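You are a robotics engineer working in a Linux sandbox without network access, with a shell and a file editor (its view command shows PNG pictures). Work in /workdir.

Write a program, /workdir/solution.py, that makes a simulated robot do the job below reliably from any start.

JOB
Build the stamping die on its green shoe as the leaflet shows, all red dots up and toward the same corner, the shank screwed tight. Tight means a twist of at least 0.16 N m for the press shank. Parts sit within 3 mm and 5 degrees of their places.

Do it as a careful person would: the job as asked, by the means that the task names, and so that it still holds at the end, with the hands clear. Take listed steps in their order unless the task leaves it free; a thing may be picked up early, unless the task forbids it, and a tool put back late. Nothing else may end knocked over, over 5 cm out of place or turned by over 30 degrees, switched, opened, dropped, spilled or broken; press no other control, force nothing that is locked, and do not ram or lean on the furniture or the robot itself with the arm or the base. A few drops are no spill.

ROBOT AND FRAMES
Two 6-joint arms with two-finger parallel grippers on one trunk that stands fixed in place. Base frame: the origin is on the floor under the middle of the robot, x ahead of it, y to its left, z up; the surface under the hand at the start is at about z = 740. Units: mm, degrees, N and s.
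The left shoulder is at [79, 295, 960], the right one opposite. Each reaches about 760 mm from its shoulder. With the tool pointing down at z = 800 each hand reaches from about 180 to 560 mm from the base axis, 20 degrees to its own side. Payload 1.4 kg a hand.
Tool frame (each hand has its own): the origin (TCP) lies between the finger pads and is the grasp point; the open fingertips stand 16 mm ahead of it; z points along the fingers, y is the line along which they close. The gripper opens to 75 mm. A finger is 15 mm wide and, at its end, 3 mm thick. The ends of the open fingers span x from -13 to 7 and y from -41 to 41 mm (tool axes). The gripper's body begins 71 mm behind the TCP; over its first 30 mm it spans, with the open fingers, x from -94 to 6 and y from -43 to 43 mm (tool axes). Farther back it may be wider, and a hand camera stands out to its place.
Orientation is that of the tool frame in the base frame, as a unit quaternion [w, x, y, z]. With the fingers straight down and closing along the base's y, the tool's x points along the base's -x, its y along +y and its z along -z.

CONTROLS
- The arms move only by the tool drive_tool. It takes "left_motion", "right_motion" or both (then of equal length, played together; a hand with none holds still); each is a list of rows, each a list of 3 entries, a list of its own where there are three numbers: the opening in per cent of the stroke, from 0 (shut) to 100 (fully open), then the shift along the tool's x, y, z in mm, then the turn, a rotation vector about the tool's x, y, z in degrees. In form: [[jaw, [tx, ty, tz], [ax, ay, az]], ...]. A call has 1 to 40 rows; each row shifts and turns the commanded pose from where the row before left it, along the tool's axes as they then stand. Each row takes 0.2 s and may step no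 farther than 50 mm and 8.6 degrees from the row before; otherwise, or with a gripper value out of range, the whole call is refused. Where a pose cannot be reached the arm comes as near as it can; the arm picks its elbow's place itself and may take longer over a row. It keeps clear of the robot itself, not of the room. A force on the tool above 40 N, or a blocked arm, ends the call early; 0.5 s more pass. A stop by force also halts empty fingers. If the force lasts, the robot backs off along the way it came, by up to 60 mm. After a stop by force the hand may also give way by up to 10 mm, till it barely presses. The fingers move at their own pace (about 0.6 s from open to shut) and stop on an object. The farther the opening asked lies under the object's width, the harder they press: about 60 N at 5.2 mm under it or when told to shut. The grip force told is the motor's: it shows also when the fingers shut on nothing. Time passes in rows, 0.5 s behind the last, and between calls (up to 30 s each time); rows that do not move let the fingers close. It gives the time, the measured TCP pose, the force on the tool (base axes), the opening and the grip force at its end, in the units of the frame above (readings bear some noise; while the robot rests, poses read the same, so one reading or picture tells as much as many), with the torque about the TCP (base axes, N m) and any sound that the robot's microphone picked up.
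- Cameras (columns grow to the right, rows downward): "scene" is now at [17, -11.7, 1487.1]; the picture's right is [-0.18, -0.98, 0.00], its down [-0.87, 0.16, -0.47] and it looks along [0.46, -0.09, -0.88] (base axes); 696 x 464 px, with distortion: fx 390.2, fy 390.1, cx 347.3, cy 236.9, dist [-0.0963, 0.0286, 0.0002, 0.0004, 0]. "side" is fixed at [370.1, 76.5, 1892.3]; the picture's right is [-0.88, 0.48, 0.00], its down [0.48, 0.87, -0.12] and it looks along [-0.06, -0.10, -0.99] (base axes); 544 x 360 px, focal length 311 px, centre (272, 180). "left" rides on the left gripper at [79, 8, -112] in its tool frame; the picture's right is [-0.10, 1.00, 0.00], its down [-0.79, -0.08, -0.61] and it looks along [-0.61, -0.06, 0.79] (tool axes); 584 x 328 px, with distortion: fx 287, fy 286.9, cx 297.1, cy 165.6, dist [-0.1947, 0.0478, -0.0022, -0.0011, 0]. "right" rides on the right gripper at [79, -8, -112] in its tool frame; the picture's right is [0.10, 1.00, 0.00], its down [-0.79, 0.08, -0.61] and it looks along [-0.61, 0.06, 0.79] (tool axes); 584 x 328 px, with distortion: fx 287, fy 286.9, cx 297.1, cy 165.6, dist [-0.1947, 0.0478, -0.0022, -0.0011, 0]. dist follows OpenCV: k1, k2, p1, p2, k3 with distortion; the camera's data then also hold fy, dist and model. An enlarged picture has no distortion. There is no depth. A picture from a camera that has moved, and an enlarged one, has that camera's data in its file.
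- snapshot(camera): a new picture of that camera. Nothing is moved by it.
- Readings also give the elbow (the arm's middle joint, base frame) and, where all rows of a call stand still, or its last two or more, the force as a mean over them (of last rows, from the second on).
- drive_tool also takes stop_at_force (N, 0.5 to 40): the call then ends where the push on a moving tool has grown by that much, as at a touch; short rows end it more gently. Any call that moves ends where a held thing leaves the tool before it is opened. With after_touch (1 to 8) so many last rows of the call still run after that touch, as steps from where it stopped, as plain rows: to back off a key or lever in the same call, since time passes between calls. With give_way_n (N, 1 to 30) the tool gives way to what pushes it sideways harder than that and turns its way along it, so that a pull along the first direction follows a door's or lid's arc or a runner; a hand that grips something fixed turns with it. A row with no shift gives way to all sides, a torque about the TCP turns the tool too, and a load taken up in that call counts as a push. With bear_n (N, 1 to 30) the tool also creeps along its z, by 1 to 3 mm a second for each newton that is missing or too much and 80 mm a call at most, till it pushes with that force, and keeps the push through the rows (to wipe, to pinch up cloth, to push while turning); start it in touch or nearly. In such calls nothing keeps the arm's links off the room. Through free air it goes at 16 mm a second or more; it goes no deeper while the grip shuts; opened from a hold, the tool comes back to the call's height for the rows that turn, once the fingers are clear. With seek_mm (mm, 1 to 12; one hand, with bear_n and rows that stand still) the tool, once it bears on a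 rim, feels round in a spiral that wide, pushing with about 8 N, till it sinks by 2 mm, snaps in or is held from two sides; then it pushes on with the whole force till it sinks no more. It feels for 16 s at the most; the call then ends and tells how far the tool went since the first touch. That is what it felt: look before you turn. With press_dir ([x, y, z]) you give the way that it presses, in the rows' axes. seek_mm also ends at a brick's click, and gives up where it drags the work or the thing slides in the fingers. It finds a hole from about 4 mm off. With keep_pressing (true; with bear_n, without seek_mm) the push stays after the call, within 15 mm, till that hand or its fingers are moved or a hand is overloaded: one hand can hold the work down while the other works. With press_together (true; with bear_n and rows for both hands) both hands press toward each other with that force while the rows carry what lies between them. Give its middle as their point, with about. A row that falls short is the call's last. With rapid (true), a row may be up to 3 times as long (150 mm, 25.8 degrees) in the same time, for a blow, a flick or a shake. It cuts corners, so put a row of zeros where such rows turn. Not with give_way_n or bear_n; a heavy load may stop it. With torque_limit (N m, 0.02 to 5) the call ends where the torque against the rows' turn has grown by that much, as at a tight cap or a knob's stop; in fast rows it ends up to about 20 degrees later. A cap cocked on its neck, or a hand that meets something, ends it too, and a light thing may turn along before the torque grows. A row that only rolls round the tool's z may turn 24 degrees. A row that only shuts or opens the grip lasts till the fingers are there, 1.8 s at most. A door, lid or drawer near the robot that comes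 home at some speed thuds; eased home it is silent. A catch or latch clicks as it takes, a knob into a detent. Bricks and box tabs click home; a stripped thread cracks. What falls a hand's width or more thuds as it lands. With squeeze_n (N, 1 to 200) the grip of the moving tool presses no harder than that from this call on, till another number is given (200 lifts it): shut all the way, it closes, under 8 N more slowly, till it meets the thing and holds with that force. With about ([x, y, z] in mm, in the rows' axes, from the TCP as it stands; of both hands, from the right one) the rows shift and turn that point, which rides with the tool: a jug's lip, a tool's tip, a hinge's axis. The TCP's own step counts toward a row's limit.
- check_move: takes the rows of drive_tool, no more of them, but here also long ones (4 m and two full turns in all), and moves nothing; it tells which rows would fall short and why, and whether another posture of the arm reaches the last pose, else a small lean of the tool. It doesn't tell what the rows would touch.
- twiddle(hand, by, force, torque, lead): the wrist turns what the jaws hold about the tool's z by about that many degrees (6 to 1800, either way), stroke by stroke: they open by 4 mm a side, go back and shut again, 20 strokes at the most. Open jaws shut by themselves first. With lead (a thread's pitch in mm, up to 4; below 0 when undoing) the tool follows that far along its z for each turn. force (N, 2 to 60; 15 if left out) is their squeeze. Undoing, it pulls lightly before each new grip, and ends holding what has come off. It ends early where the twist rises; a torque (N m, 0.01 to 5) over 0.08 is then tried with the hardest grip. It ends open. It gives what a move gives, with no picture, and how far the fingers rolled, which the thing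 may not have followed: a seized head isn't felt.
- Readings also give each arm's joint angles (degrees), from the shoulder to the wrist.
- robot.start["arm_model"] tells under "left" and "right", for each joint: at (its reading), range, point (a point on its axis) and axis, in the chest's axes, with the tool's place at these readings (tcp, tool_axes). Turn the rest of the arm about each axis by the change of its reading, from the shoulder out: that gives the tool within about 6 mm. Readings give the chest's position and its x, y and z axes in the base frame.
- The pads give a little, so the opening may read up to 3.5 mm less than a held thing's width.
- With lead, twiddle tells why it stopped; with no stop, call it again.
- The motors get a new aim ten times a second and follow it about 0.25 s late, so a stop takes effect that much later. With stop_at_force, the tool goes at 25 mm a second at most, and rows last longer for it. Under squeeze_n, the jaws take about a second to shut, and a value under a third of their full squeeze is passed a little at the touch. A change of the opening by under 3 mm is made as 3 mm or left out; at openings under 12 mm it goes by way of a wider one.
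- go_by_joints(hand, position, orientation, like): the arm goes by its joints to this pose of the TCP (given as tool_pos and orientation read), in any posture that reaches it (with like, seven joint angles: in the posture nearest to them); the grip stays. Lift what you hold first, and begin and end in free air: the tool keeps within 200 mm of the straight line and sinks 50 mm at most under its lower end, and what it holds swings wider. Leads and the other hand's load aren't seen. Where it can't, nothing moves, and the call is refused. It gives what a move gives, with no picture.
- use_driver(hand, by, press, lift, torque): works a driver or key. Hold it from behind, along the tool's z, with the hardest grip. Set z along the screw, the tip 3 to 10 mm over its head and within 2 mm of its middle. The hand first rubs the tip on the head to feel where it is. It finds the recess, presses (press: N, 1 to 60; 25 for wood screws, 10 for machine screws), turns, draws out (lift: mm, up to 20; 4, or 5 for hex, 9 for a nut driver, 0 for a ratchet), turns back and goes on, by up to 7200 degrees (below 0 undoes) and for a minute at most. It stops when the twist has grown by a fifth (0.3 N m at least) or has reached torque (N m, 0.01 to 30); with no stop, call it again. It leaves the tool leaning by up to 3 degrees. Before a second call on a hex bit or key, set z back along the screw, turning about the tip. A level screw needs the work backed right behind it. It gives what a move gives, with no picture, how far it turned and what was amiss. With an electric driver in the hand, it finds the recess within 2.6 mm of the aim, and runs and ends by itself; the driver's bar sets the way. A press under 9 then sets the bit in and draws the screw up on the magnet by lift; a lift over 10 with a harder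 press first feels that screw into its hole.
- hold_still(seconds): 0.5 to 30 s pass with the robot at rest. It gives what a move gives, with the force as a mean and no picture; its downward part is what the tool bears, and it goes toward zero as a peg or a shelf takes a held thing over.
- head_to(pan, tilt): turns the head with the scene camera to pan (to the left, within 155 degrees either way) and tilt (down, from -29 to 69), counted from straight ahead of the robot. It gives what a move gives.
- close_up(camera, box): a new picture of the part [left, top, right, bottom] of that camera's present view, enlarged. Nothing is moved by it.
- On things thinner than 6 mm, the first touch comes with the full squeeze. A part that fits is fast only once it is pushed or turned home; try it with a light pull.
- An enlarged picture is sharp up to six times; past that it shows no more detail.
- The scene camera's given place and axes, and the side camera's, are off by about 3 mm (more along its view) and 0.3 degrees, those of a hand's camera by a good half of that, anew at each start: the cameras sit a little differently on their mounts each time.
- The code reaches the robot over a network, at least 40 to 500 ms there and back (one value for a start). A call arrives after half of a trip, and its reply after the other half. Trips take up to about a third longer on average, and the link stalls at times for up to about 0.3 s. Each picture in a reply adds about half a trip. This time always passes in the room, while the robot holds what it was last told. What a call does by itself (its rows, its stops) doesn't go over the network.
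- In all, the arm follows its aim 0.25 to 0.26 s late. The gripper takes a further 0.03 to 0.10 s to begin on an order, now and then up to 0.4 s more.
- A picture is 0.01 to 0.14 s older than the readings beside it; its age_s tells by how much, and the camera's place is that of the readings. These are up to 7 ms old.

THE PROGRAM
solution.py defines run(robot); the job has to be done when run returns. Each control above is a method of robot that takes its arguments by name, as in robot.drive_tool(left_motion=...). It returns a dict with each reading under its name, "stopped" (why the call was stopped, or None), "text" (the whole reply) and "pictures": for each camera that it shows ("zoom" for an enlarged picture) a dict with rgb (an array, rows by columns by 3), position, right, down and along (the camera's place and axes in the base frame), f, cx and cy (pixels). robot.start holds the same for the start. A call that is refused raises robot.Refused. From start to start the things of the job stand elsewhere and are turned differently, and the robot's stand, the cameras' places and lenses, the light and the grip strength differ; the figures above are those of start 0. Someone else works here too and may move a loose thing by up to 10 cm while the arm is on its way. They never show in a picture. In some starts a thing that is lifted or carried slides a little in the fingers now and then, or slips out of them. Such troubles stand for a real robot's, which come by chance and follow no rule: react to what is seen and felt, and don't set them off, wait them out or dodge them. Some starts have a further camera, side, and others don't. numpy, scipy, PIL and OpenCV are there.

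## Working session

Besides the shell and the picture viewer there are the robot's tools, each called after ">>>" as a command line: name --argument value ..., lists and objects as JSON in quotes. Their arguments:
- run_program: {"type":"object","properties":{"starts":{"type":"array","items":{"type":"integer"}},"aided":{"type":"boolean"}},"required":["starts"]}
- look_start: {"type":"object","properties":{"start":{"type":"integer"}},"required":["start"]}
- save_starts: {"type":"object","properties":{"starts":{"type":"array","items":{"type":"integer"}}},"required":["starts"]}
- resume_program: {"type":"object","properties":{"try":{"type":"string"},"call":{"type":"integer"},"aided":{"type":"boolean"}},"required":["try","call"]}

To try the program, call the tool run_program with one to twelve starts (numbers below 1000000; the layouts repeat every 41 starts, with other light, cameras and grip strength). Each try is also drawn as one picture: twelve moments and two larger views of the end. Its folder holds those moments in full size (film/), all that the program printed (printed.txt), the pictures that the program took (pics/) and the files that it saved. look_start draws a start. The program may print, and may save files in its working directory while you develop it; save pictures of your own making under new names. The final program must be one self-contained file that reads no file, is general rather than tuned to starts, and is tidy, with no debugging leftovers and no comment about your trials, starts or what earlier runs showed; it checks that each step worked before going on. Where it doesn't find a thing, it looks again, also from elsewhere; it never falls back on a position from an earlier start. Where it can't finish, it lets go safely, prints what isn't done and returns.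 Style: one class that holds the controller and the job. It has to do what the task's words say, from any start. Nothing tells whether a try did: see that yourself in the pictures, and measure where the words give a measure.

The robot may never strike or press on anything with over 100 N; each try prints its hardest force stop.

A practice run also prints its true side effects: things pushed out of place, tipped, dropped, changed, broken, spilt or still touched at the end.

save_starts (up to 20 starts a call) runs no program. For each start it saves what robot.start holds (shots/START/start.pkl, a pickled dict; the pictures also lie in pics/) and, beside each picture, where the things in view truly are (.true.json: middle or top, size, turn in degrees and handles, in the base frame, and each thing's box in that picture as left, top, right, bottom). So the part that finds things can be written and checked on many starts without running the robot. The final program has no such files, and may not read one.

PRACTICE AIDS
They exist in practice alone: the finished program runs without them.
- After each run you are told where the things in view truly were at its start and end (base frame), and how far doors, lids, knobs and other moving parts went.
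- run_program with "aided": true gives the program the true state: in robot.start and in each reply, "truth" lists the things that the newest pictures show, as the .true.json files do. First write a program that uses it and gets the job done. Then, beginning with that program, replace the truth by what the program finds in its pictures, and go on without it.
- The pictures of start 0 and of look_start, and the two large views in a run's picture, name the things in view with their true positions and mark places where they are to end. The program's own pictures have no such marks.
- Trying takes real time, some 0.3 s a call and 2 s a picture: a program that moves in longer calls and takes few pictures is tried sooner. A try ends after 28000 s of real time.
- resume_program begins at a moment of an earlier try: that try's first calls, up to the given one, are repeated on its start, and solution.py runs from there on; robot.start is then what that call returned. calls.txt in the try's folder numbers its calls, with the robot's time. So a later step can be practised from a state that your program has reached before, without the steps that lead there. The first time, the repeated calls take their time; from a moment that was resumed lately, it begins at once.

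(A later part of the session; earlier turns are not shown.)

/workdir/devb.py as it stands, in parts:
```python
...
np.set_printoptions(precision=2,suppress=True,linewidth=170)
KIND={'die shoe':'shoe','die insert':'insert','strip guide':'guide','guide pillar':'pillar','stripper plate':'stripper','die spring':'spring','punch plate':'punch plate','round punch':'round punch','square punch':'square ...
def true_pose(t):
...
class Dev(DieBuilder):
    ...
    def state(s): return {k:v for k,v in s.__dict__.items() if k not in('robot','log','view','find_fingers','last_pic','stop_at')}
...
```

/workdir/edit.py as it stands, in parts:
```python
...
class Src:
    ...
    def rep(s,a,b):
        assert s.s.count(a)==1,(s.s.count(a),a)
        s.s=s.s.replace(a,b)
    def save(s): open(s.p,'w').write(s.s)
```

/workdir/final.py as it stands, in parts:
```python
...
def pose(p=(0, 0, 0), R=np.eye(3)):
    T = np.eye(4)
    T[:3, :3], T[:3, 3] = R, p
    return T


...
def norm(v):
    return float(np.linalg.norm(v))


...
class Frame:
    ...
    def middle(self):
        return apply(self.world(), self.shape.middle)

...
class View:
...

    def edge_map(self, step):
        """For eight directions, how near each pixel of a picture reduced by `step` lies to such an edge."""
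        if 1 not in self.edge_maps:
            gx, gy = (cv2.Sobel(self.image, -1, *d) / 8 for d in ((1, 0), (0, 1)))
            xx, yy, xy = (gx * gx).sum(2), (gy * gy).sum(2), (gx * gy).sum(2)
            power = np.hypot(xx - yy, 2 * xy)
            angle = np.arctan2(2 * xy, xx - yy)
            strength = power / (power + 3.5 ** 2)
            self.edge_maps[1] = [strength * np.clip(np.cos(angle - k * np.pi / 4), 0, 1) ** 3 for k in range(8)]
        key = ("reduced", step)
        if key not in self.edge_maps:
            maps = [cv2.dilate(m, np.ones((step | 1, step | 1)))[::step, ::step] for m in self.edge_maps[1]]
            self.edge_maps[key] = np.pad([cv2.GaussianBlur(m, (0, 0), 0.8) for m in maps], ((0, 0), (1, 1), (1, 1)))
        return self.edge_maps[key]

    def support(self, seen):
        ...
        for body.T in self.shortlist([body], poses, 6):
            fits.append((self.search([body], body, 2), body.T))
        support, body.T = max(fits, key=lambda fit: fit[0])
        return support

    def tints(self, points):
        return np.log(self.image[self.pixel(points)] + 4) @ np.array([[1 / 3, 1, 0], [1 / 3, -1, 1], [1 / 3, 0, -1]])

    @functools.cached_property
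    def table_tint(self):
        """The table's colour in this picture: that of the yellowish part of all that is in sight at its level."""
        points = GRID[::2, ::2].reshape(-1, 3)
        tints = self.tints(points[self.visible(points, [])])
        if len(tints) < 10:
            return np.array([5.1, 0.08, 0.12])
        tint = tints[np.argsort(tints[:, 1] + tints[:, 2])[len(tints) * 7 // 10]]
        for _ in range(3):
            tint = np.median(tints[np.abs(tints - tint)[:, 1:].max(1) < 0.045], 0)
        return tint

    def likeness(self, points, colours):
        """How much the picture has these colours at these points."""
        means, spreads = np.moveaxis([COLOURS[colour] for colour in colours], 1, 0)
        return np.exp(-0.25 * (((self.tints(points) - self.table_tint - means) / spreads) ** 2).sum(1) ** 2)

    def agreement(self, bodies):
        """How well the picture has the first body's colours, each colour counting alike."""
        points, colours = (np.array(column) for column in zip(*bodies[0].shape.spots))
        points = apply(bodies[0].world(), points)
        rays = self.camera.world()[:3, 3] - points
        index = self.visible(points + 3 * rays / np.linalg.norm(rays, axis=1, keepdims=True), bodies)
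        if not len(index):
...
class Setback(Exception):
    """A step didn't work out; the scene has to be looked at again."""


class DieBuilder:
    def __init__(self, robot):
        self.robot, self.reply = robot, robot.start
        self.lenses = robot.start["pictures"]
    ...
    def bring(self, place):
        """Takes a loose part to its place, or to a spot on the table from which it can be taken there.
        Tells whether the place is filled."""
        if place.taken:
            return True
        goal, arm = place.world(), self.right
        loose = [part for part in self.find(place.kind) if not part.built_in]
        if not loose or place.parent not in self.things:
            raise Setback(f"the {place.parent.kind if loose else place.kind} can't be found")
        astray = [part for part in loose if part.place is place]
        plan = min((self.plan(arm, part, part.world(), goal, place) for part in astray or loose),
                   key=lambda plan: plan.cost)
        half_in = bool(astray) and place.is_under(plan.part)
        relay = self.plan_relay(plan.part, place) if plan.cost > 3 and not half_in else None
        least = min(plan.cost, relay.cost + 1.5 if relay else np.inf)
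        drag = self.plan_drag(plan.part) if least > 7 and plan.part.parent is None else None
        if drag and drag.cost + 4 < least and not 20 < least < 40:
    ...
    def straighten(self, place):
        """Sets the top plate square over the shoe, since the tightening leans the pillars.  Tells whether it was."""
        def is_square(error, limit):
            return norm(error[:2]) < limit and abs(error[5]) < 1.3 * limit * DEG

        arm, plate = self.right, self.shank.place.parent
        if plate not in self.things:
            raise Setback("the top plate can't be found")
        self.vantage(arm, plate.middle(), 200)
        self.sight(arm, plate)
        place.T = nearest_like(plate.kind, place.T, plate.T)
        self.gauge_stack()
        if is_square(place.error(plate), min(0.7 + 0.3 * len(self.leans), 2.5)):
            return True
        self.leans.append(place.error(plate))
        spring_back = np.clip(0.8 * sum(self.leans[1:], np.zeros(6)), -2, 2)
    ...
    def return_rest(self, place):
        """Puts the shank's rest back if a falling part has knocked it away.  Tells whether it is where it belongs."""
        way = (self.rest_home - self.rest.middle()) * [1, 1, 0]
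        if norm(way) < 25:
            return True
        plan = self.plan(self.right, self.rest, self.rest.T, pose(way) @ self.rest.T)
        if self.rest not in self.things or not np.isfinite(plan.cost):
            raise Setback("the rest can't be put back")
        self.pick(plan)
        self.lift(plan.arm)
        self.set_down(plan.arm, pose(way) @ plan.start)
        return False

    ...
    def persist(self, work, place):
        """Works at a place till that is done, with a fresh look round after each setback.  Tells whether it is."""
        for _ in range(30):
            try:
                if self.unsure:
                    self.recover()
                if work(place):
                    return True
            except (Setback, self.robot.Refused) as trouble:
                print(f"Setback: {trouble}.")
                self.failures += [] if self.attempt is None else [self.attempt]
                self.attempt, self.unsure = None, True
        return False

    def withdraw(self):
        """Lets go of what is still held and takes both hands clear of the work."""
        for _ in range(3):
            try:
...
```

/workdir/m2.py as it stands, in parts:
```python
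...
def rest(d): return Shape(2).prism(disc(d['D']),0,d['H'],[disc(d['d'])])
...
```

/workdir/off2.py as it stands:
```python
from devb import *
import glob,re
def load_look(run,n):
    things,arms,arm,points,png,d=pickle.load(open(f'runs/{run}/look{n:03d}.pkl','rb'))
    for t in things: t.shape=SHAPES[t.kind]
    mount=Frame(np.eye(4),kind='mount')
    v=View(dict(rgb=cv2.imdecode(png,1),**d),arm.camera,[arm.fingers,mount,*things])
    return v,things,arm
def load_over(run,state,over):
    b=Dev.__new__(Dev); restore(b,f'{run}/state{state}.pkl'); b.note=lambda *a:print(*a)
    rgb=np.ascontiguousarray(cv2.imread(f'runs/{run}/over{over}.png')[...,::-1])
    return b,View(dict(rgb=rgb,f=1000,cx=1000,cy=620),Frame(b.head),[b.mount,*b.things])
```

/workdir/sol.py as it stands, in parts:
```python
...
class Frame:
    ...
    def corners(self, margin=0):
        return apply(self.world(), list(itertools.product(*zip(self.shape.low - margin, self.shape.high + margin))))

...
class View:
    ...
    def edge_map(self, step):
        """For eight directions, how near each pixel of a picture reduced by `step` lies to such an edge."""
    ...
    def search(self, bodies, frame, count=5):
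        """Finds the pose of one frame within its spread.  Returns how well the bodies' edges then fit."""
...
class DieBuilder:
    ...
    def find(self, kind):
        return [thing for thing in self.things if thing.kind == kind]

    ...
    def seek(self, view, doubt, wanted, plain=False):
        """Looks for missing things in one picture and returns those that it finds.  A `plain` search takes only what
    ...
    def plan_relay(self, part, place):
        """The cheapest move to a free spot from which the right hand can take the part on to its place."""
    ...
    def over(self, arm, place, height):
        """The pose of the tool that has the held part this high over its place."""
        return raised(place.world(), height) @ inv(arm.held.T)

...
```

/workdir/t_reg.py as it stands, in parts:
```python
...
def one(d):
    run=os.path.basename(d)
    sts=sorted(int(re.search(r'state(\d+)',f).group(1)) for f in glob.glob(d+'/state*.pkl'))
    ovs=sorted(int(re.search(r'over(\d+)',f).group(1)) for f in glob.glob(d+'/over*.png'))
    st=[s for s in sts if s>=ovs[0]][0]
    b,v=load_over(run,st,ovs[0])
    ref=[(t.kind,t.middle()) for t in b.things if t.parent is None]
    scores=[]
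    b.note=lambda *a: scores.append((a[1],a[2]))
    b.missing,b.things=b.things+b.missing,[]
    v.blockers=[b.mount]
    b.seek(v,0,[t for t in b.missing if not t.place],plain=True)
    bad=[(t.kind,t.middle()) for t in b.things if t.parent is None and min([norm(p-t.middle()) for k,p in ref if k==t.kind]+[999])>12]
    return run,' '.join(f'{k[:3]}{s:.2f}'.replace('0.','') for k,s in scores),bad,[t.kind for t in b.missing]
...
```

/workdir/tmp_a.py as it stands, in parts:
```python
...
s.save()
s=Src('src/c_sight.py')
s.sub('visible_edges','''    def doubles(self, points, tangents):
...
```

```bash
cd /workdir && grep -a real runs/055_start151/log.txt | tail -1; cat > t_mem.py <<'EOF'
import resource,sys,tracemalloc,time
def rss(): return round(resource.getrusage(resource.RUSAGE_SELF).ru_maxrss/1024)
from off2 import *
print('import',rss())
run=sys.argv[1]; d='runs/'+run
sts=sorted(int(re.search(r'state(\d+)',f).group(1)) for f in glob.glob(d+'/state*.pkl'))
ovs=sorted(int(re.search(r'over(\d+)',f).group(1)) for f in glob.glob(d+'/over*.png'))
st=[s for s in sts if s>=ovs[0]][0]
b,v=load_over(run,st,ovs[0]); print('view',rss())
v.edge_map(8); print('edge',rss())
b.note=lambda *a: print(a[1],round(a[2],4),np.round(a[3],2),rss(),[k for k in v.edge_maps])
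b.missing,b.things=b.things+b.missing,[]
v.blockers=[b.mount]
t=time.time()
b.seek(v,0,[t for t in b.missing if not t.place],plain=True)
print(time.time()-t)
b.note=lambda *a:None
b.ground=[t.corners()[:,:2] for t in b.things if t.kind!='leaflet']
del v
p=b.find('top plate')[0]
t=time.time();r=b.plan_relay(p,b.places[-2]); print('relay',r and r.cost,rss(),time.time()-t)
EOF
OMP_NUM_THREADS=1 python3 t_mem.py 064_start170 | cut -c1-200; sed -n 1,200p devb.py | grep -n -E "pickle|imwrite|def " | head -40
```

```text
3044.4 real 4126.06
import 81
view 149
edge 403
leaflet 0.8498 [ 700.72 -282.36  867.6 ] 403 [1, ('reduced', 8), ('reduced', 6), ('reduced', 7), ('reduced', 2), ('reduced', 5)]
block 0.8525 [ 426.24 -560.61  755.  ] 403 [1, ('reduced', 8), ('reduced', 6), ('reduced', 7), ('reduced', 2), ('reduced', 5), ('reduced', 4), ('reduced', 3)]
shoe 0.7931 [ 431.61 -271.37  756.5 ] 403 [1, ('reduced', 8), ('reduced', 6), ('reduced', 7), ('reduced', 2), ('reduced', 5), ('reduced', 4), ('reduced', 3)]
top plate 0.8979 [483.3  -85.58 749.  ] 403 [1, ('reduced', 8), ('reduced', 6), ('reduced', 7), ('reduced', 2), ('reduced', 5), ('reduced', 4), ('reduced', 3)]
punch plate 0.7968 [406.26 153.86 746.  ] 403 [1, ('reduced', 8), ('reduced', 6), ('reduced', 7), ('reduced', 2), ('reduced', 5), ('reduced', 4), ('reduced', 3)]
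stripper 0.9101 [268.45  53.3  744.  ] 403 [1, ('reduced', 8), ('reduced', 6), ('reduced', 7), ('reduced', 2), ('reduced', 5), ('reduced', 4), ('reduced', 3)]
insert 0.8658 [ 267.94 -423.11  750.  ] 403 [1, ('reduced', 8), ('reduced', 6), ('reduced', 7), ('reduced', 2), ('reduced', 5), ('reduced', 4), ('reduced', 3)]
square punch 0.8505 [ 219.67 -530.12  769.5 ] 403 [1, ('reduced', 8), ('reduced', 6), ('reduced', 7), ('reduced', 2), ('reduced', 5), ('reduced', 4), ('reduced', 3)]
guide 0.6781 [ 283.97 -189.38  747.  ] 403 [1, ('reduced', 8), ('reduced', 6), ('reduced', 7), ('reduced', 2), ('reduced', 5), ('reduced', 4), ('reduced', 3)]
guide 0.3046 [196.08 -49.73 747.  ] 403 [1, ('reduced', 8), ('reduced', 6), ('reduced', 7), ('reduced', 2), ('reduced', 5), ('reduced', 4), ('reduced', 3)]
spring 0.8734 [ 563.75 -562.93  756.  ] 403 [1, ('reduced', 8), ('reduced', 6), ('reduced', 7), ('reduced', 2), ('reduced', 5), ('reduced', 4), ('reduced', 3)]
spring 0.8453 [ 259.46 -247.8   756.  ] 403 [1, ('reduced', 8), ('reduced', 6), ('reduced', 7), ('reduced', 2), ('reduced', 5), ('reduced', 4), ('reduced', 3)]
rest 0.8958 [ 332.75 -593.85  745.  ] 403 [1, ('reduced', 8), ('reduced', 6), ('reduced', 7), ('reduced', 2), ('reduced', 5), ('reduced', 4), ('reduced', 3)]
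shank 0.5416 [ 426.92 -400.24  753.75] 403 [1, ('reduced', 8), ('reduced', 6), ('reduced', 7), ('reduced', 2), ('reduced', 5), ('reduced', 4), ('reduced', 3)]
10.846401929855347
relay 1.9076009798078184 403 1.376878023147583
5:import pickle
8:def true_pose(t):
12:def draw(view,bodies,scale=1.5):
18:def f6(e): return '['+' '.join(f'{v:.2f}' for v in e[:3])+' | '+' '.join(f'{v/DEG:.2f}' for v in e[3:])+']'
20:    def __init__(s,robot,n=0): s.r=robot; s.calls=n; s.start=robot.start; s.Refused=robot.Refused
21:    def __getattr__(s,k):
23:        def g(**kw): s.calls+=1; return f(**kw)
25:def restore(s,path):
26:    s.__dict__.update(pickle.load(open('/workdir/runs/'+path,'rb')))
35:    def __init__(s,robot,resume=None):
39:    def state(s): return {k:v for k,v in s.__dict__.items() if k not in('robot','log','view','find_fingers','last_pic','stop_at')}
40:    def mark(s,name):
41:        s.calls=s.robot.calls; pickle.dump(s.state(),open(f'state{s.calls}.pkl','wb')); s.note('MARK',name,s.calls)
42:    def note(s,*w):
46:    def drive(s,arm,rows,**o):
52:    def hand_view(s,arm,points):
54:        pickle.dump((s.things,s.arms,arm,points,cv2.imencode('.png',v.rgb)[1],dict(f=v.f,cx=v.centre[0],cy=v.centre[1])),open(f'look{s.n:03d}.pkl','wb'))
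56:    def measure_hold(s,view,part):
58:        cv2.imwrite(f'look{s.n:03d}.jpg',draw(view,[part])[...,::-1]); return r
59:    def look(s,arm,subject,*a):
64:        cv2.imwrite(f'look{s.n:03d}.jpg',draw(s.view,[b for b in s.things if b.rides_on(anchor) or b is arm.held])[...,::-1])
66:    def overview(s):
67:        v=super().overview(); cv2.imwrite(f'over{s.robot.calls}.png',v.rgb[...,::-1]); return v
68:    def close_up(s,name,*a):
70:    def gauge_stack(s):
71:        st=pickle.dumps((s.things,s.head)); r=super().gauge_stack(); s.n+=1; p=s.last_pic
72:        pickle.dump((st,p),open(f'gauge{s.n:03d}.pkl','wb')); s.note('gauge',s.n,r); return r
73:    def bring(s,place):
77:    def free_hands(s):
81:    def push_home(s,*a):
83:    def plan_stroke(s,*a):
85:    def straighten(s,*a):
87:    def go_on(s):
```

```bash
cd /workdir && cat > e99.py <<'EOF'
from edit import Src
s=Src('src/c_sight.py')
s.rep('''    def edge_map(self, step):
        """For eight directions, how near each pixel of a picture reduced by `step` lies to such an edge."""
        if 1 not in self.edge_maps:
            gx, gy = (cv2.Sobel(self.image, -1, *d) / 8 for d in ((1, 0), (0, 1)))
            xx, yy, xy = (gx * gx).sum(2), (gy * gy).sum(2), (gx * gy).sum(2)
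            power = np.hypot(xx - yy, 2 * xy)
            angle = np.arctan2(2 * xy, xx - yy)
            strength = power / (power + 3.5 ** 2)
            self.edge_maps[1] = [strength * np.clip(np.cos(angle - k * np.pi / 4), 0, 1) ** 3 for k in range(8)]
        key = ("reduced", step)
        if key not in self.edge_maps:
            maps = [cv2.dilate(m, np.ones((step | 1, step | 1)))[::step, ::step] for m in self.edge_maps[1]]
            self.edge_maps[key] = np.pad([cv2.GaussianBlur(m, (0, 0), 0.8) for m in maps], ((0, 0), (1, 1), (1, 1)))
        return self.edge_maps[key]
''','''    @functools.cached_property
    def edge_planes(self):
        """For eight directions, how strong such an edge is at each pixel, from 0 to 255."""
        slopes = (cv2.Sobel(plane, -1, 1, 0) + 1j * cv2.Sobel(plane, -1, 0, 1) for plane in cv2.split(self.image))
        tensor = sum((slope / 8) ** 2 for slope in slopes)
        strength, angle = 255 * np.abs(tensor) / (np.abs(tensor) + 3.5 ** 2), np.angle(tensor)
        return [(strength * np.cos(angle - k * np.pi / 4).clip(0, 1) ** 3).round().astype(np.uint8) for k in range(8)]

    def edge_map(self, step):
        """For eight directions, how near each pixel of a picture reduced by `step` lies to such an edge."""
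        if step not in self.edge_maps:
            maps = (cv2.dilate(m, np.ones((step | 1, step | 1)))[::step, ::step] for m in self.edge_planes)
            maps = [cv2.GaussianBlur(m.astype(np.float32) / 255, (0, 0), 0.8) for m in maps]
            self.edge_maps[step] = np.pad(maps, ((0, 0), (1, 1), (1, 1)))
        return self.edge_maps[step]
''')
s.save()
s=Src('src/f_builder.py')
s.rep('''    """A step didn't work out; the scene has to be looked at again."""
''','''    """A step didn't work out; the scene has to be looked at again."""


class Missing(Setback):
    """A thing that is needed wasn't found in a search of the whole table."""
''')
s.rep('''raise Setback(f"the {place.parent.kind if loose else place.kind} can't be found")''','''raise Missing(f"the {place.parent.kind if loose else place.kind} can't be found")''')
s.rep('''raise Setback("the top plate can't be found")''','''raise Missing("the top plate can't be found")''')
s.rep('''        for _ in range(30):
            try:
                if self.unsure:''','''        searches = 0
        for _ in range(30):
            try:
                if self.unsure:''')
s.rep('''                self.attempt, self.unsure = None, True
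        return False
''','''                self.attempt, self.unsure = None, True
                searches += isinstance(trouble, Missing)
                if searches == 4:
                    break
        return False
''')
s.save()
EOF
python3 e99.py && python3 build.py && awk 'length>120' final.py; OMP_NUM_THREADS=1 python3 t_mem.py 064_start170 | cut -c1-70
```

```text
2202 lines
import 81
view 150
edge 243
leaflet 0.8498 [ 700.72 -282.36  867.6 ] 243 [8, 6, 7, 2, 5]
block 0.8525 [ 426.24 -560.61  755.  ] 243 [8, 6, 7, 2, 5, 4, 3]
shoe 0.7931 [ 431.61 -271.37  756.5 ] 243 [8, 6, 7, 2, 5, 4, 3]
top plate 0.8979 [483.3  -85.58 749.  ] 243 [8, 6, 7, 2, 5, 4, 3]
punch plate 0.7968 [406.26 153.86 746.  ] 243 [8, 6, 7, 2, 5, 4, 3]
stripper 0.9101 [268.45  53.3  744.  ] 243 [8, 6, 7, 2, 5, 4, 3]
insert 0.8658 [ 267.94 -423.11  750.  ] 243 [8, 6, 7, 2, 5, 4, 3]
square punch 0.8505 [ 219.67 -530.12  769.5 ] 243 [8, 6, 7, 2, 5, 4, 3
guide 0.6781 [ 283.97 -189.38  747.  ] 243 [8, 6, 7, 2, 5, 4, 3]
guide 0.3046 [196.08 -49.73 747.  ] 243 [8, 6, 7, 2, 5, 4, 3]
spring 0.8734 [ 563.75 -562.93  756.  ] 243 [8, 6, 7, 2, 5, 4, 3]
spring 0.8453 [ 259.46 -247.8   756.  ] 243 [8, 6, 7, 2, 5, 4, 3]
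rest 0.8958 [ 332.75 -593.85  745.  ] 243 [8, 6, 7, 2, 5, 4, 3]
shank 0.5416 [ 426.92 -400.24  753.75] 243 [8, 6, 7, 2, 5, 4, 3]
11.201800346374512
relay 1.9076009798078184 304 1.4723799228668213
```

```bash
cd /workdir && cat > t_low.py <<'EOF'
import glob,re,numpy as np
out=[]
for f in sorted(glob.glob('runs/05[0158]_*/log.txt')+glob.glob('runs/05[35]_*/log.txt')+glob.glob('runs/064_*/log.txt')):
    L=[l for l in open(f,errors='ignore')]
    for i in range(len(L)-3):
        if 'changed by as much' in L[i] and re.search(r'\. [rl] [12] miss',L[i+1]) and re.search(r'\. [rl] 1 miss',L[i+2]):
            F=[float(re.search(r'F \[.*?, .*?, (.*?)\]',L[i+k]).group(1)) for k in range(3)]
            g=[float(re.search(r'gap (\S+)',L[i+k]).group(1)) for k in range(3)]
            if g[2]>g[1]+2: out.append((F,f.split('/')[1],g[1],'limit' in L[i+2]))
F=np.array([o[0] for o in out]); print(len(F)); print(np.percentile(F,[5,25,50,75,95,100],axis=0).round(1))
for o in sorted(out,key=lambda o:-o[0][1])[:10]: print(o)
EOF
python3 t_low.py; grep -a -h -B2 "passed its limit" runs/05*/log.txt runs/06*/log.txt | cut -c1-160 | head -40
```

```text
216
[[-1.7  3.  -0.5]
 [-0.7  4.6  0. ]
 [ 0.   5.8  0.6]
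 [ 0.6  7.3  1.2]
 [ 1.9 12.8  4.4]
 [12.2 30.6 30.1]]
([12.2, 30.6, 10.8], '064_start173', 25.5, True)
([0.5, 25.6, 30.1], '050_start86', 29.5, False)
([-0.6, 19.2, 17.2], '058_start127', 29.6, False)
([2.0, 18.3, -0.2], '058_start133', 25.4, False)
([1.1, 18.0, 7.8], '050_start50', 25.8, False)
([-0.7, 17.9, 1.7], '053_start132', 26.2, False)
([2.9, 17.8, 1.1], '055_start147', 25.4, False)
([2.9, 17.8, 1.1], '055_start147', 25.4, False)
([-0.6, 17.7, 0.3], '064_start174', 25.3, False)
([0.7, 17.5, 4.3], '050_start51', 25.2, False)
1132.9    . r 7 miss [0.04 0.09 20.95 | 0.63 0.12 -0.27] F [-2.2, -4.0, 12.2] Tz -0.03 gap 25.50 60.00 stopped in row 4 (right hand): the force on the tool chan
1134.0    . r 1 miss [-1.14 -0.18 0.74 | -0.01 0.33 0.09] F [-8.6, -7.4, 30.6] Tz -0.10 gap 25.50 59.80 
1135.2    . r 1 miss [0.80 0.36 1.06 | 0.52 0.02 0.05] F [-1.1, -5.0, 10.8] Tz 0.06 gap 35.30 0.00 stopped in row 1 (right hand): the force on the tool passed i
```

```bash
cd /workdir && cat > e100.py <<'EOF'
from edit import Src
s=Src('src/f_builder.py')
s.rep('''        way = (self.rest_home - self.rest.middle()) * [1, 1, 0]
        if norm(way) < 25:
            return True
        plan = self.plan(self.right, self.rest, self.rest.T, pose(way) @ self.rest.T)
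        if self.rest not in self.things or not np.isfinite(plan.cost):
''','''        way = (self.rest_home - self.rest.middle()) * [1, 1, 0]
        if norm(way) < 25:
            return True
        if self.rest not in self.things:
            raise Missing("the rest can't be found")
        plan = self.plan(self.right, self.rest, self.rest.T, pose(way) @ self.rest.T)
        if not np.isfinite(plan.cost):
''')
s.save()
EOF
python3 e100.py && python3 build.py && cp final.py solution.py && awk 'length>120' solution.py; grep -n -E "note\(|open\(|pickle|print\(" solution.py; python3 -m pyflakes solution.py 2>&1 | head; python3 - <<'EOF'
import importlib.util,types
sp=importlib.util.spec_from_file_location('s','/workdir/solution.py'); m=importlib.util.module_from_spec(sp); sp.loader.exec_module(m)
b=m.DieBuilder.__new__(m.DieBuilder); b.robot=types.SimpleNamespace(Refused=KeyError); b.unsure=False; b.failures=[]; b.attempt=None; b.recover=lambda:None
def w(p): raise m.Missing('x')
print(b.persist(w,None))
EOF
cat src/b_shapes.py; tail -32 solution.py
```

```text
2204 lines
2149:                print(f"Setback: {trouble}.")
2166:                print(f"Setback: {trouble}.")
2179:        print("Not done: " + ", ".join(step[0] for step in steps) + "." if steps else "The die is built.")
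python3.13: No module named pyflakes
Setback: x.
Setback: x.
Setback: x.
Setback: x.
False
# --------------------------------------------------------------------------------- shapes

def rect(length, width, x=0, y=0):
    return 4, x, y, length / 2, width / 2


def disc(diameter, x=0, y=0):
    return 16, x, y, diameter / 2, diameter / 2


class Shape:
    """A body as the cameras and the planner know it: edge samples, convex solids, coloured spots."""

    def __init__(self, spacing=2.0):
        self.spacing = spacing
        self.edges = np.zeros((0, 7))       # point, tangent, radius of the tube whose outline is seen
        self.solids = []                    # half-spaces of a solid and of the holes through it
        self.boxes = []                     # middle, half sizes, whether it is round
        self.spots = []                     # point on or just under the surface, its colour
        self.low, self.high = np.full(3, np.inf), np.full(3, -np.inf)
        self.is_plate = False

    def line(self, a, b, radii=(0, 0)):
        a, b = np.array(a, float), np.array(b, float)
        n = max(2, round(norm(b - a) / self.spacing))
        s = (np.arange(n)[:, None] + 0.5) / n
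        rows = np.c_[a + s * (b - a), np.tile((b - a) / norm(b - a), (n, 1)), radii[0] + s * (radii[1] - radii[0])]
        self.edges = np.vstack([self.edges, rows])
        return self

    def outline(self, figure, z, tube=0):
        sides, x, y, a, b = figure
        if sides == 4:
            corners = [(x - a, y - b, z), (x + a, y - b, z), (x + a, y + b, z), (x - a, y + b, z)]
            for i in range(4):
                self.line(corners[i - 1], corners[i])
        else:
            n = 16 if a < 5 else 28 if a < 10 else 40
            c, s = np.cos(np.arange(n) * 2 * np.pi / n), np.sin(np.arange(n) * 2 * np.pi / n)
            self.edges = np.vstack([self.edges, np.c_[x + a * c, y + a * s, z + 0 * c, -s, c, 0 * c, tube + 0 * c]])
        return self

    @staticmethod
    def half_spaces(figure, z0, z1, grow, slope=0):
        sides, x, y, a, b = figure
        k = np.arange(sides)
        c, s = np.cos(k * 2 * np.pi / sides), np.sin(k * 2 * np.pi / sides)
        reach = np.where(k % 2, b, a) * (np.cos(np.pi / sides) if sides > 4 and grow < 0 else 1) + grow
        walls = np.c_[c, s, slope + 0 * c, reach + c * x + s * y + slope * z0]
        return np.vstack([walls, [0, 0, 1, z1 + grow], [0, 0, -1, grow - z0]])

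    def solid(self, figure, z0, z1, holes=(), slope=0):
        sides, x, y, a, b = figure
        self.solids.append((self.half_spaces(figure, z0, z1, -0.15, slope),
                            [self.half_spaces(hole, z0, z1, 0.15) for hole in holes]))
        self.boxes.append((np.array([x, y, (z0 + z1) / 2]), np.array([a, b, (z1 - z0) / 2]), sides > 4))
        return self.cover([(x - a, y - b, z0), (x + a, y + b, z1)])

    def cover(self, points):
        self.low, self.high = np.min([self.low, *points], 0), np.max([self.high, *points], 0)
        self.middle, self.sizes = (self.low + self.high) / 2, self.high - self.low
        return self

    def prism(self, figure, z0, z1, holes=(), top=None, rims=(True, True)):
        """An upright box or cylinder with holes through it; with `top`, a cone that ends in this diameter."""
        sides, x, y, a, _ = figure
        upper = figure if top is None else disc(top, x, y)
        for rim, z, shown in zip((figure, upper), (z0, z1), rims):
            if shown:
                self.outline(rim, z)
        for hole in holes:
            self.outline(hole, z0).outline(hole, z1)
        for n, cx, cy, dx, dy in (figure, *holes):
            if n == 4:
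                for i, j in itertools.product((-1, 1), repeat=2):
                    self.line((cx + i * dx, cy + j * dy, z0), (cx + i * dx, cy + j * dy, z1))
        if sides > 4:
            for side in (-1, 1):
                self.line((x, y, z0), (x, y, z1), (side * a, side * upper[3]))
        return self.solid(figure, z0, z1, holes, (a - upper[3]) / (z1 - z0))

    def hull(self, points):
        planes = np.unique(ConvexHull(points).equations.round(5), axis=0)
        self.solids.append((planes * [1, 1, 1, -1], []))
        return self.cover(points)

    def paint(self, colour, xs, ys, zs):
        self.spots += [(np.array(p, float), colour) for p in itertools.product(xs, ys, zs)]
        return self

    def dot(self, diameter, x, y, z):
        return self.outline(disc(diameter, x, y), z).paint("red", (x - 1, x + 1), (y - 1, y + 1), (z,))

    def contour(self, eye):
        """The points and tangents of the edges, with the outlines of round faces as seen from `eye`."""
        points, tangents, radii = self.edges[:, :3], self.edges[:, 3:6], self.edges[:, 6:]
        side = np.cross(tangents, eye - points)
        distance = np.linalg.norm(side, axis=1, keepdims=True) + 1e-9
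        side /= distance
        k = np.minimum(np.abs(radii) / distance, 1)
        return points + radii * side * np.sqrt(1 - k * k) + np.abs(radii) * k * np.cross(side, tangents), tangents

    def hides(self, eye, points):
        """Which of the points this body hides from `eye`."""
        def span(planes, index):
            rate = (eye - points[index]) @ planes[:, :3].T
            t = (planes[:, 3] - points[index] @ planes[:, :3].T) / np.where(np.abs(rate) < 1e-9, 1e-9, rate)
            return np.where(rate <= -1e-9, t, 0).max(1), np.where(rate > -1e-9, t, 1).min(1)

        hidden = np.zeros(len(points), bool)
        rays, way = points - eye, self.middle - eye
        near = (rays @ way) ** 2 > (rays * rays).sum(1) * (way @ way - self.sizes @ self.sizes / 4)
        for planes, holes in self.solids if near.any() else ():
            index = np.flatnonzero(near & ~hidden)
            enter, leave = span(planes, index)
            keep = enter < leave
            for hole in holes:
                index, enter, leave = index[keep], enter[keep], leave[keep]
                a, b = span(hole, index)
                keep = (a > enter + 1e-9) | (b < leave - 1e-9)
            hidden[index[keep]] = True
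        return hidden

    def distance(self, points):
        """The signed distance of points from the body, its holes taken as filled."""
        nearest = np.full(points.shape[:-1], np.inf)
        for middle, half, is_round in self.boxes:
            d = np.abs(points - middle)
            if is_round:
                d = np.stack([np.hypot(d[..., 0], d[..., 1]) - half[0], d[..., 2] - half[2]], -1)
            else:
                d = d - half
            nearest = np.minimum(nearest, np.linalg.norm(np.maximum(d, 0), axis=-1) + np.minimum(d.max(-1), 0))
        return nearest

    def resting(self, tilt):
        """Its pose on the table, over the origin, when it is turned by this rotation vector in degrees."""
        T = pose(R=rot(np.multiply(tilt, DEG))) @ pose(-self.middle)
        tangents = self.edges[:, 3:6] @ T[:3, :3].T
        lowest = apply(T, self.edges[:, :3])[:, 2] - np.abs(self.edges[:, 6]) * np.hypot(*tangents.T[:2])
        return raised(T, TABLE - lowest.min())

    def is_round(self):
        return all(box[2] for box in self.boxes)

    def colours(self):
        return {colour for _, colour in self.spots}

    def any_turns(self, steepest):
        """Rotations of it, some 20 degrees apart, in all the ways that it could lean by up to so many degrees."""
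        found = []
        for tilt in np.arange(0, steepest + 11, 20) * DEG:
            yaws = np.linspace(0, 2 * np.pi, max(1, round(18 * np.sin(tilt))), endpoint=False)
            spins = np.arange(0, 1 if self.is_round() else 360 if "red" in self.colours() else 180, 20) * DEG
            found += [rot(Z * yaw) @ rot(X * tilt) @ rot(Z * spin) for yaw in yaws for spin in spins]
        return found

    def fallen(self, T, tilt):
        """Its pose on the table when it comes down from pose T to rest in this way."""
        way = self.resting(tilt)
        R = T[:3, :3] @ way[:3, :3].T
        yaw = np.arctan2(R[1, 0] - R[0, 1], R[0, 0] + R[1, 1])
        return pose(apply(T, self.middle) * [1, 1, 0], rot(Z * yaw)) @ way


PILLAR_HOLES = [disc(16.6, -58), disc(16.6, 58)]
PUNCH_HOLES = [disc(6.5, -16), rect(22.2, 25.2, 12)]


def shoe_shape():
    shape = Shape(3).prism(rect(170, 100), 14, 24, [rect(65.6, 41.6), disc(17, -58), disc(17, 58)])
    shape.prism(rect(170, 100), 0, 14, rims=(True, False)).dot(12, -74, -39.5, 24)
    for x, y in itertools.product((-22, 22), (-29, 29)):
        shape.prism(disc(5, x, y), 24, 30.5, rims=(False, False))
        shape.prism(disc(5, x, y), 30.5, 33, top=2.6, rims=(False, True))
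    return shape.paint("green", (-20, 0, 20), (-8, 8), (14,)).paint("grey", (-45, 0, 45, 75), (-42, 42), (24,))


def plate_shape(height, colour, holes):
    shape = Shape(3).prism(rect(152, 56), 0, height, PILLAR_HOLES + holes)
    shape.is_plate = True
    return shape.paint(colour, (-50, -30, -10, 10, 30, 50), (-20, 20), (0, height))


def spring_shape():
    shape = Shape().solid(disc(27), 1, 31, [disc(19.5)])
    for side in (-1, 1):
        shape.outline(disc(23.2), 29.4, side * 2.6).outline(disc(23.2), 2.6, side * 2.6)
        shape.line((0, 0, 6), (0, 0, 26), (side * 14, side * 14))
    for angle in np.arange(8) * 45 * DEG:
        shape.paint("blue", (11.6 * np.cos(angle),), (11.6 * np.sin(angle),), (2.6, 29.4))
    return shape


def mount_shape():
    """The robot's beam and shoulders."""
    shape = Shape().solid(rect(400, 856, -36), 788, 858)
    for y in (-300, 300):
        shape.solid(disc(100, 60, y), 858, 915).solid(disc(130, 60, y), 915, 1050)
    return shape


def leaflet_shape():
    shape = Shape(10).outline(rect(297, 420), 0).solid(rect(297, 420), -4, 0)
    shape.paint("paper", (-144, 144), (-180, -90, 0, 90, 180), (0,))
    return shape.paint("paper", (120,), (-190, -120, -50), (0,))


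SHAPES = {
    "shoe": shoe_shape(),
    "insert": Shape().prism(rect(64, 40), 0, 20, PUNCH_HOLES).dot(8, -25, -13.2, 20)
                     .paint("dark", (-8, -3, 28), (-16, 16), (0, 20)).paint("dark", (-26,), (4, 14), (0, 20)),
    "guide": Shape().prism(rect(68, 14), 0, 14, [disc(6.5, -22), disc(6.5, 22)])
                    .paint("gold", (-30, -13, 0, 13, 30), (-3, 3), (0, 14))
                    .paint("gold", (-25, -8, 8, 25), (-7, 7), (7,)),
    "pillar": Shape(4).prism(disc(13), 0, 4.7, top=16, rims=(True, False))
                      .prism(disc(16), 4.7, 107.3, rims=(True, False))
                      .prism(disc(16), 107.3, 112, top=13, rims=(False, True))
                      .paint("steel", (-5.7, 5.7), (-5.7, 5.7), (30, 56, 82)),
    "stripper": plate_shape(8, "dark", PUNCH_HOLES).dot(8, -68, -20, 8),
    "spring": spring_shape(),
    "punch plate": plate_shape(12, "grey", PUNCH_HOLES).dot(8, -68, -20, 12),
    "round punch": Shape(1.5).prism(disc(5.5), 0, 49, rims=(True, False))
                             .prism(disc(13), 49, 58, rims=(True, False))
                             .prism(disc(13), 58, 59, top=11.6, rims=(False, True))
                             .paint("gold", (-2, 2), (-2, 2), (10, 25, 40)),
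    "square punch": Shape().prism(rect(21, 24), 0, 49, rims=(True, False))
                           .prism(rect(27, 30), 49, 58.3, rims=(True, False))
                           .prism(rect(26.2, 29.2), 58.3, 59, rims=(False, True))
                           .paint("gold", (-10.5, 10.5), (-6, 6), (10, 22, 34))
                           .paint("gold", (-5, 5), (-12, 12), (10, 22, 34)),
    "top plate": plate_shape(18, "orange", [disc(10)]),
    "shank": Shape(1.5).prism(disc(7.6), 0, 2, top=9.8, rims=(True, False))
                       .prism(disc(9.8), 2, 6.8, rims=(False, True))
                       .prism(disc(28), 7, 19.5, rims=(True, False)).prism(disc(25), 19.5, 45, rims=(False, False))
                       .prism(disc(25), 45, 47, top=21)
                       .paint("black", (-8.9, 8.9), (-8.9, 8.9), (24, 32, 40)).paint("black", (-5, 5), (0,), (47,))
                       .paint("black", (-10, 10), (-10, 10), (13,)),
    "rest": Shape().prism(disc(40), 0, 10, [disc(11.8)]).paint("black", (-10, 10), (-10, 0, 10), (10,)),
    "block": Shape(4).prism(rect(210, 56), 0, 30, [disc(18, -75), disc(18, -25), disc(7.8, 25), rect(23.7, 26.6, 75)])
                     .paint("wood", (-95, -50, 0, 50, 97), (-20, 20), (30,)),
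    "leaflet": leaflet_shape(),
    "mount": mount_shape(),
}

# The ways in which a thing can rest on the table, the usual one first: rotation vectors in degrees.
UPRIGHT, UPSIDE_DOWN = 0 * X, 180 * X
WAYS = {
    "leaflet": [-60 * Y],
    "block": [UPRIGHT],
    "shoe": [UPRIGHT],
    "top plate": [UPRIGHT],
    "punch plate": [UPRIGHT],
    "stripper": [UPRIGHT],
    "insert": [UPRIGHT, UPSIDE_DOWN, 90 * X, -90 * X],
    "square punch": [UPRIGHT, 86.5 * X, 86.5 * Y, UPSIDE_DOWN],
    "guide": [UPRIGHT, 90 * X],
    "spring": [UPRIGHT, 90 * X],
    "rest": [UPRIGHT],
    "shank": [92.8 * X, UPSIDE_DOWN],
    "pillar": [90 * X, UPRIGHT],
    "round punch": [85.6 * X, UPSIDE_DOWN],
}
# The further ways in which a dropped part may come to rest, though it is never set down so.
CHANCE_WAYS = {"shank": [34.5 * X, UPRIGHT], "insert": [90 * Y, -90 * Y], "guide": [90 * Y]}
HOSTS = set(WAYS) - {"leaflet"}          # what a dropped part may come to lie on
# Logarithms of brightness, red over green and green over blue, against the table's; and their spreads.
COLOURS = {
    "table": ((-0.1, 0, 0), (0.4, 0.035, 0.04)),
    "shade": ((-0.25, 0.01, 0.01), (0.5, 0.06, 0.07)),
    "paper": ((0.1, -0.03, -0.07), (0.3, 0.045, 0.06)),
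    "grey": ((-0.2, -0.04, -0.1), (0.4, 0.04, 0.045)),
    "steel": ((-0.45, 0.03, 0.02), (0.3, 0.1, 0.15)),
    "dark": ((-1.05, -0.08, -0.15), (0.4, 0.09, 0.1)),
    "black": ((-1.0, -0.03, -0.07), (0.5, 0.09, 0.13)),
    "wood": ((-0.3, 0.18, 0.27), (0.4, 0.08, 0.11)),
    "gold": ((-0.55, 0.21, 0.8), (0.5, 0.13, 0.35)),
    "orange": ((-0.85, 0.6, 1.1), (0.5, 0.2, 0.4)),
    "red": ((-0.7, 1.1, 0), (0.6, 0.5, 0.25)),
    "green": ((-0.8, -0.38, 0.06), (0.5, 0.16, 0.14)),
    "blue": ((-0.65, -0.42, -0.7), (0.6, 0.25, 0.3)),
}
    def withdraw(self):
        """Lets go of what is still held and takes both hands clear of the work."""
        for _ in range(3):
            try:
                self.free_hands()
                for arm in self.arms:
                    self.park(arm)
                return
            except (Setback, self.robot.Refused) as trouble:
                print(f"Setback: {trouble}.")

    def build(self):
        for arm in self.arms:
            self.find_fingers(arm)
        self.take(self.robot.head_to(pan=-8, tilt=55))
        steps = [(f"set in the {place.kind}", self.bring, place) for place in self.places[:-1]]
        steps += [("screw the shank tight", self.screw_in, self.places[-1]),
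                  ("square up the stack", self.straighten, self.square),
                  ("put the shank's rest back", self.return_rest, self.stand)]
        while steps and self.persist(*steps[0][1:]):
            steps.pop(0)
        self.withdraw()
        print("Not done: " + ", ".join(step[0] for step in steps) + "." if steps else "The die is built.")


def camera_pose(picture):
    axes = np.transpose([picture["right"], picture["down"], picture["along"]])
    return pose(picture["position"], Rotation.from_matrix(axes).as_matrix())


def run(robot):
    DieBuilder(robot).build()
```

>>> run_program --starts '[175,177]'

```text
start 175: the program ran to its end; ended at 1119 s after 678 calls; force stops 0; side effects: none; picture: runs/065_start175/film.png
truly, at the start (base frame, mm): die shoe middle [467.0, -161.0, 756.0], turned -176.0 degrees; die insert middle [481.0, -26.0, 750.0], turned -100.0 degrees; guide pillar middle [555.0, -460.0, 802.0], turned -85.0 degrees; strip guide middle [605.0, -98.0, 747.0], turned 128.0 degrees; die spring middle [553.0, -289.0, 756.0], turned -102.0 degrees; guide pillar middle [560.0, -509.0, 802.0], turned -85.0 degrees; strip guide middle [467.0, -363.0, 747.0], turned -39.0 degrees; die spring middle [420.0, -289.0, 756.0], turned -64.0 degrees; stripper plate middle [387.0, 159.0, 744.0], turned -125.0 degrees; punch plate middle [502.0, 117.0, 746.0], turned -89.0 degrees; round punch middle [564.0, -559.0, 775.0], turned -85.0 degrees; square punch middle [474.0, -465.0, 769.0], turned -75.0 degrees; top plate middle [610.0, 56.0, 749.0], turned 70.0 degrees; press shank middle [667.0, -538.0, 753.0], turned -83.0 degrees; shank rest middle [480.0, -540.0, 745.0], turned -90.0 degrees; tool block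 middle [562.0, -534.0, 755.0], turned -85.0 degrees
truly, at the end (base frame, mm): die shoe middle [467.0, -161.0, 756.0], turned -176.0 degrees; die insert middle [467.0, -160.0, 764.0], turned -176.0 degrees; guide pillar middle [526.0, -156.0, 802.0], turned 104.0 degrees; strip guide middle [469.0, -190.0, 771.0], turned -176.0 degrees; die spring middle [526.0, -157.0, 802.0], turned 124.0 degrees; guide pillar middle [410.0, -164.0, 802.0], turned 150.0 degrees; strip guide middle [465.0, -132.0, 771.0], turned 4.0 degrees; die spring middle [411.0, -164.0, 802.0], turned -48.0 degrees; stripper plate middle [468.0, -161.0, 782.0], turned -176.0 degrees; punch plate middle [468.0, -160.0, 824.0], turned -176.0 degrees; round punch middle [483.0, -159.0, 811.0], turned -14.0 degrees; square punch middle [456.0, -161.0, 810.0], turned 3.0 degrees; top plate middle [469.0, -160.0, 839.0], turned 4.0 degrees; press shank middle [469.0, -160.0, 865.0], turned 167.0 degrees
Setback: the guide isn't where it was.
Setback: the round punch doesn't go down.
The die is built.

start 177: the program ran to its end; ended at 1357 s after 761 calls; force stops 0; side effects: none; picture: runs/065_start177/film.png
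truly, at the start (base frame, mm): die shoe middle [451.0, -103.0, 756.0], turned -122.0 degrees; die insert middle [206.0, -158.0, 750.0], turned -64.0 degrees; guide pillar middle [469.0, -249.0, 802.0], turned -96.0 degrees; strip guide middle [324.0, -203.0, 747.0], turned 62.0 degrees; die spring middle [290.0, -109.0, 756.0], turned -108.0 degrees; guide pillar middle [464.0, -299.0, 802.0], turned -96.0 degrees; strip guide middle [347.0, 46.0, 747.0], turned -92.0 degrees; die spring middle [180.0, -254.0, 756.0], turned -78.0 degrees; stripper plate middle [229.0, 289.0, 744.0], turned -125.0 degrees; punch plate middle [222.0, 68.0, 746.0], turned 69.0 degrees; round punch middle [459.0, -349.0, 775.0], turned -96.0 degrees; square punch middle [642.0, -316.0, 769.0], turned 42.0 degrees; top plate middle [446.0, 143.0, 749.0], turned -88.0 degrees; press shank middle [533.0, -497.0, 753.0], turned -74.0 degrees; shank rest middle [330.0, -390.0, 745.0], turned -90.0 degrees; tool block middle [462.0, -324.0, 755.0], turned -96.0 degrees
truly, at the end (base frame, mm): die shoe middle [451.0, -103.0, 756.0], turned -122.0 degrees; die insert middle [452.0, -103.0, 764.0], turned -122.0 degrees; guide pillar middle [420.0, -151.0, 802.0], turned -81.0 degrees; strip guide middle [475.0, -119.0, 771.0], turned 58.0 degrees; die spring middle [483.0, -53.0, 802.0], turned 24.0 degrees; guide pillar middle [483.0, -53.0, 802.0], turned -67.0 degrees; strip guide middle [427.0, -88.0, 771.0], turned 58.0 degrees; die spring middle [421.0, -151.0, 802.0], turned 30.0 degrees; stripper plate middle [451.0, -102.0, 782.0], turned -122.0 degrees; punch plate middle [452.0, -102.0, 824.0], turned -123.0 degrees; round punch middle [460.0, -88.0, 810.0], turned -79.0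 degrees; square punch middle [446.0, -112.0, 810.0], turned 57.0 degrees; top plate middle [452.0, -102.0, 839.0], turned -122.0 degrees; press shank middle [452.0, -102.0, 865.0], turned 44.0 degrees; shank rest middle [330.0, -389.0, 745.0], turned -90.0 degrees
Setback: the spring isn't where it was.
Setback: the spring isn't where it was.
Setback: the spring isn't where it was.
Setback: the spring isn't where it was.
Setback: the spring isn't where it was.
Setback: the spring isn't where it was.
Setback: the spring isn't where it was.
Setback: the spring can't be found.
Setback: the spring isn't where it was.
The die is built.
```

```bash
cd /workdir; for s in 175 177; do ls -la --time-style=full-iso runs/065_start$s | cut -c23-; ls -l --time-style=full-iso runs/065_start$s/pics | awk '{print $7,$9}' | grep png | awk 'NR%20==1' | cut -c1-8,19-; done; sed -n 1,8p devb.py; env | grep -i thread
```

```text
gent    4096 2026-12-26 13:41:28.360067248 +0000 .
gent   12288 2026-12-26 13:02:03.847967516 +0000 ..
gent   14846 1970-01-01 00:00:00.000000000 +0000 calls.txt
gent    4096 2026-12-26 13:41:28.140067238 +0000 film
gent 1200155 1970-01-01 00:00:00.000000000 +0000 film.png
gent   20480 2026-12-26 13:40:36.492890695 +0000 pics
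gent      99 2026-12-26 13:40:37.192065089 +0000 printed.txt
gent  113488 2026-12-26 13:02:03.855375789 +0000 solution.py
00:00:00 000_left.png
00:00:00 031_zoom.png
00:00:00 076_zoom.png
00:00:00 121_zoom.png
00:00:00 171_zoom.png
00:00:00 220_zoom.png
00:00:00 270_zoom.png
00:00:00 318_zoom.png
00:00:00 371_zoom.png
00:00:00 419_zoom.png
00:00:00 463_zoom.png
00:00:00 514_zoom.png
00:00:00 552_zoom.png
00:00:00 601_zoom.png
00:00:00 647_zoom.png
00:00:00 693_zoom.png

gent    4096 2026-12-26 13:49:42.100088073 +0000 .
gent   12288 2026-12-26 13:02:03.847967516 +0000 ..
gent   16807 1970-01-01 00:00:00.000000000 +0000 calls.txt
gent    4096 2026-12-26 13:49:41.936088066 +0000 film
gent 1217213 1970-01-01 00:00:00.000000000 +0000 film.png
gent   32768 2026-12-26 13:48:54.920494828 +0000 pics
gent     374 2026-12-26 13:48:55.556086110 +0000 printed.txt
gent  113488 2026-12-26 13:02:02.239921164 +0000 solution.py
00:00:00 000_left.png
00:00:00 030_zoom.png
00:00:00 083_zoom.png
00:00:00 133_zoom.png
00:00:00 185_zoom.png
00:00:00 240_zoom.png
00:00:00 279_zoom.png
00:00:00 310_zoom.png
00:00:00 342_zoom.png
00:00:00 366_zoom.png
00:00:00 407_zoom.png
00:00:00 432_zoom.png
00:00:00 479_zoom.png
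00:00:00 533_zoom.png
00:00:00 579_zoom.png
00:00:00 626_zoom.png
00:00:00 670_zoom.png
00:00:00 719_zoom.png
00:00:00 766_zoom.png
00:00:00 812_zoom.png
import sys,time,traceback
sys.path.insert(0,'/workdir')
import sol
from sol import *
import pickle
np.set_printoptions(precision=2,suppress=True,linewidth=170)
KIND={'die shoe':'shoe','die insert':'insert','strip guide':'guide','guide pillar':'pillar','stripper plate':'stripper','die spring':'spring','punch plate':'punch plate','round punch':'round punch','square punch':'square punch','top plate':'top plate','press shank':'shank','shank rest':'rest','tool block':'block','leaflet':'leaflet'}
def true_pose(t):
```

```bash
cd /workdir && awk '{print $1,$2,$4}' runs/065_start177/calls.txt | awk '{ if ($2-p>6) print $0, $2-p; p=$2 }' | head -90 | column -c 200; ls runs/065_start177/pics | head -8; ls runs/065_start177/pics | wc -l;  ls runs/064_start181/pics | wc -l
```

```text
000_left.json
000_left.png
000_right.json
000_right.png
000_scene.json
000_scene.png
000_side.json
000_side.png
762
500bash: column: command not found
```

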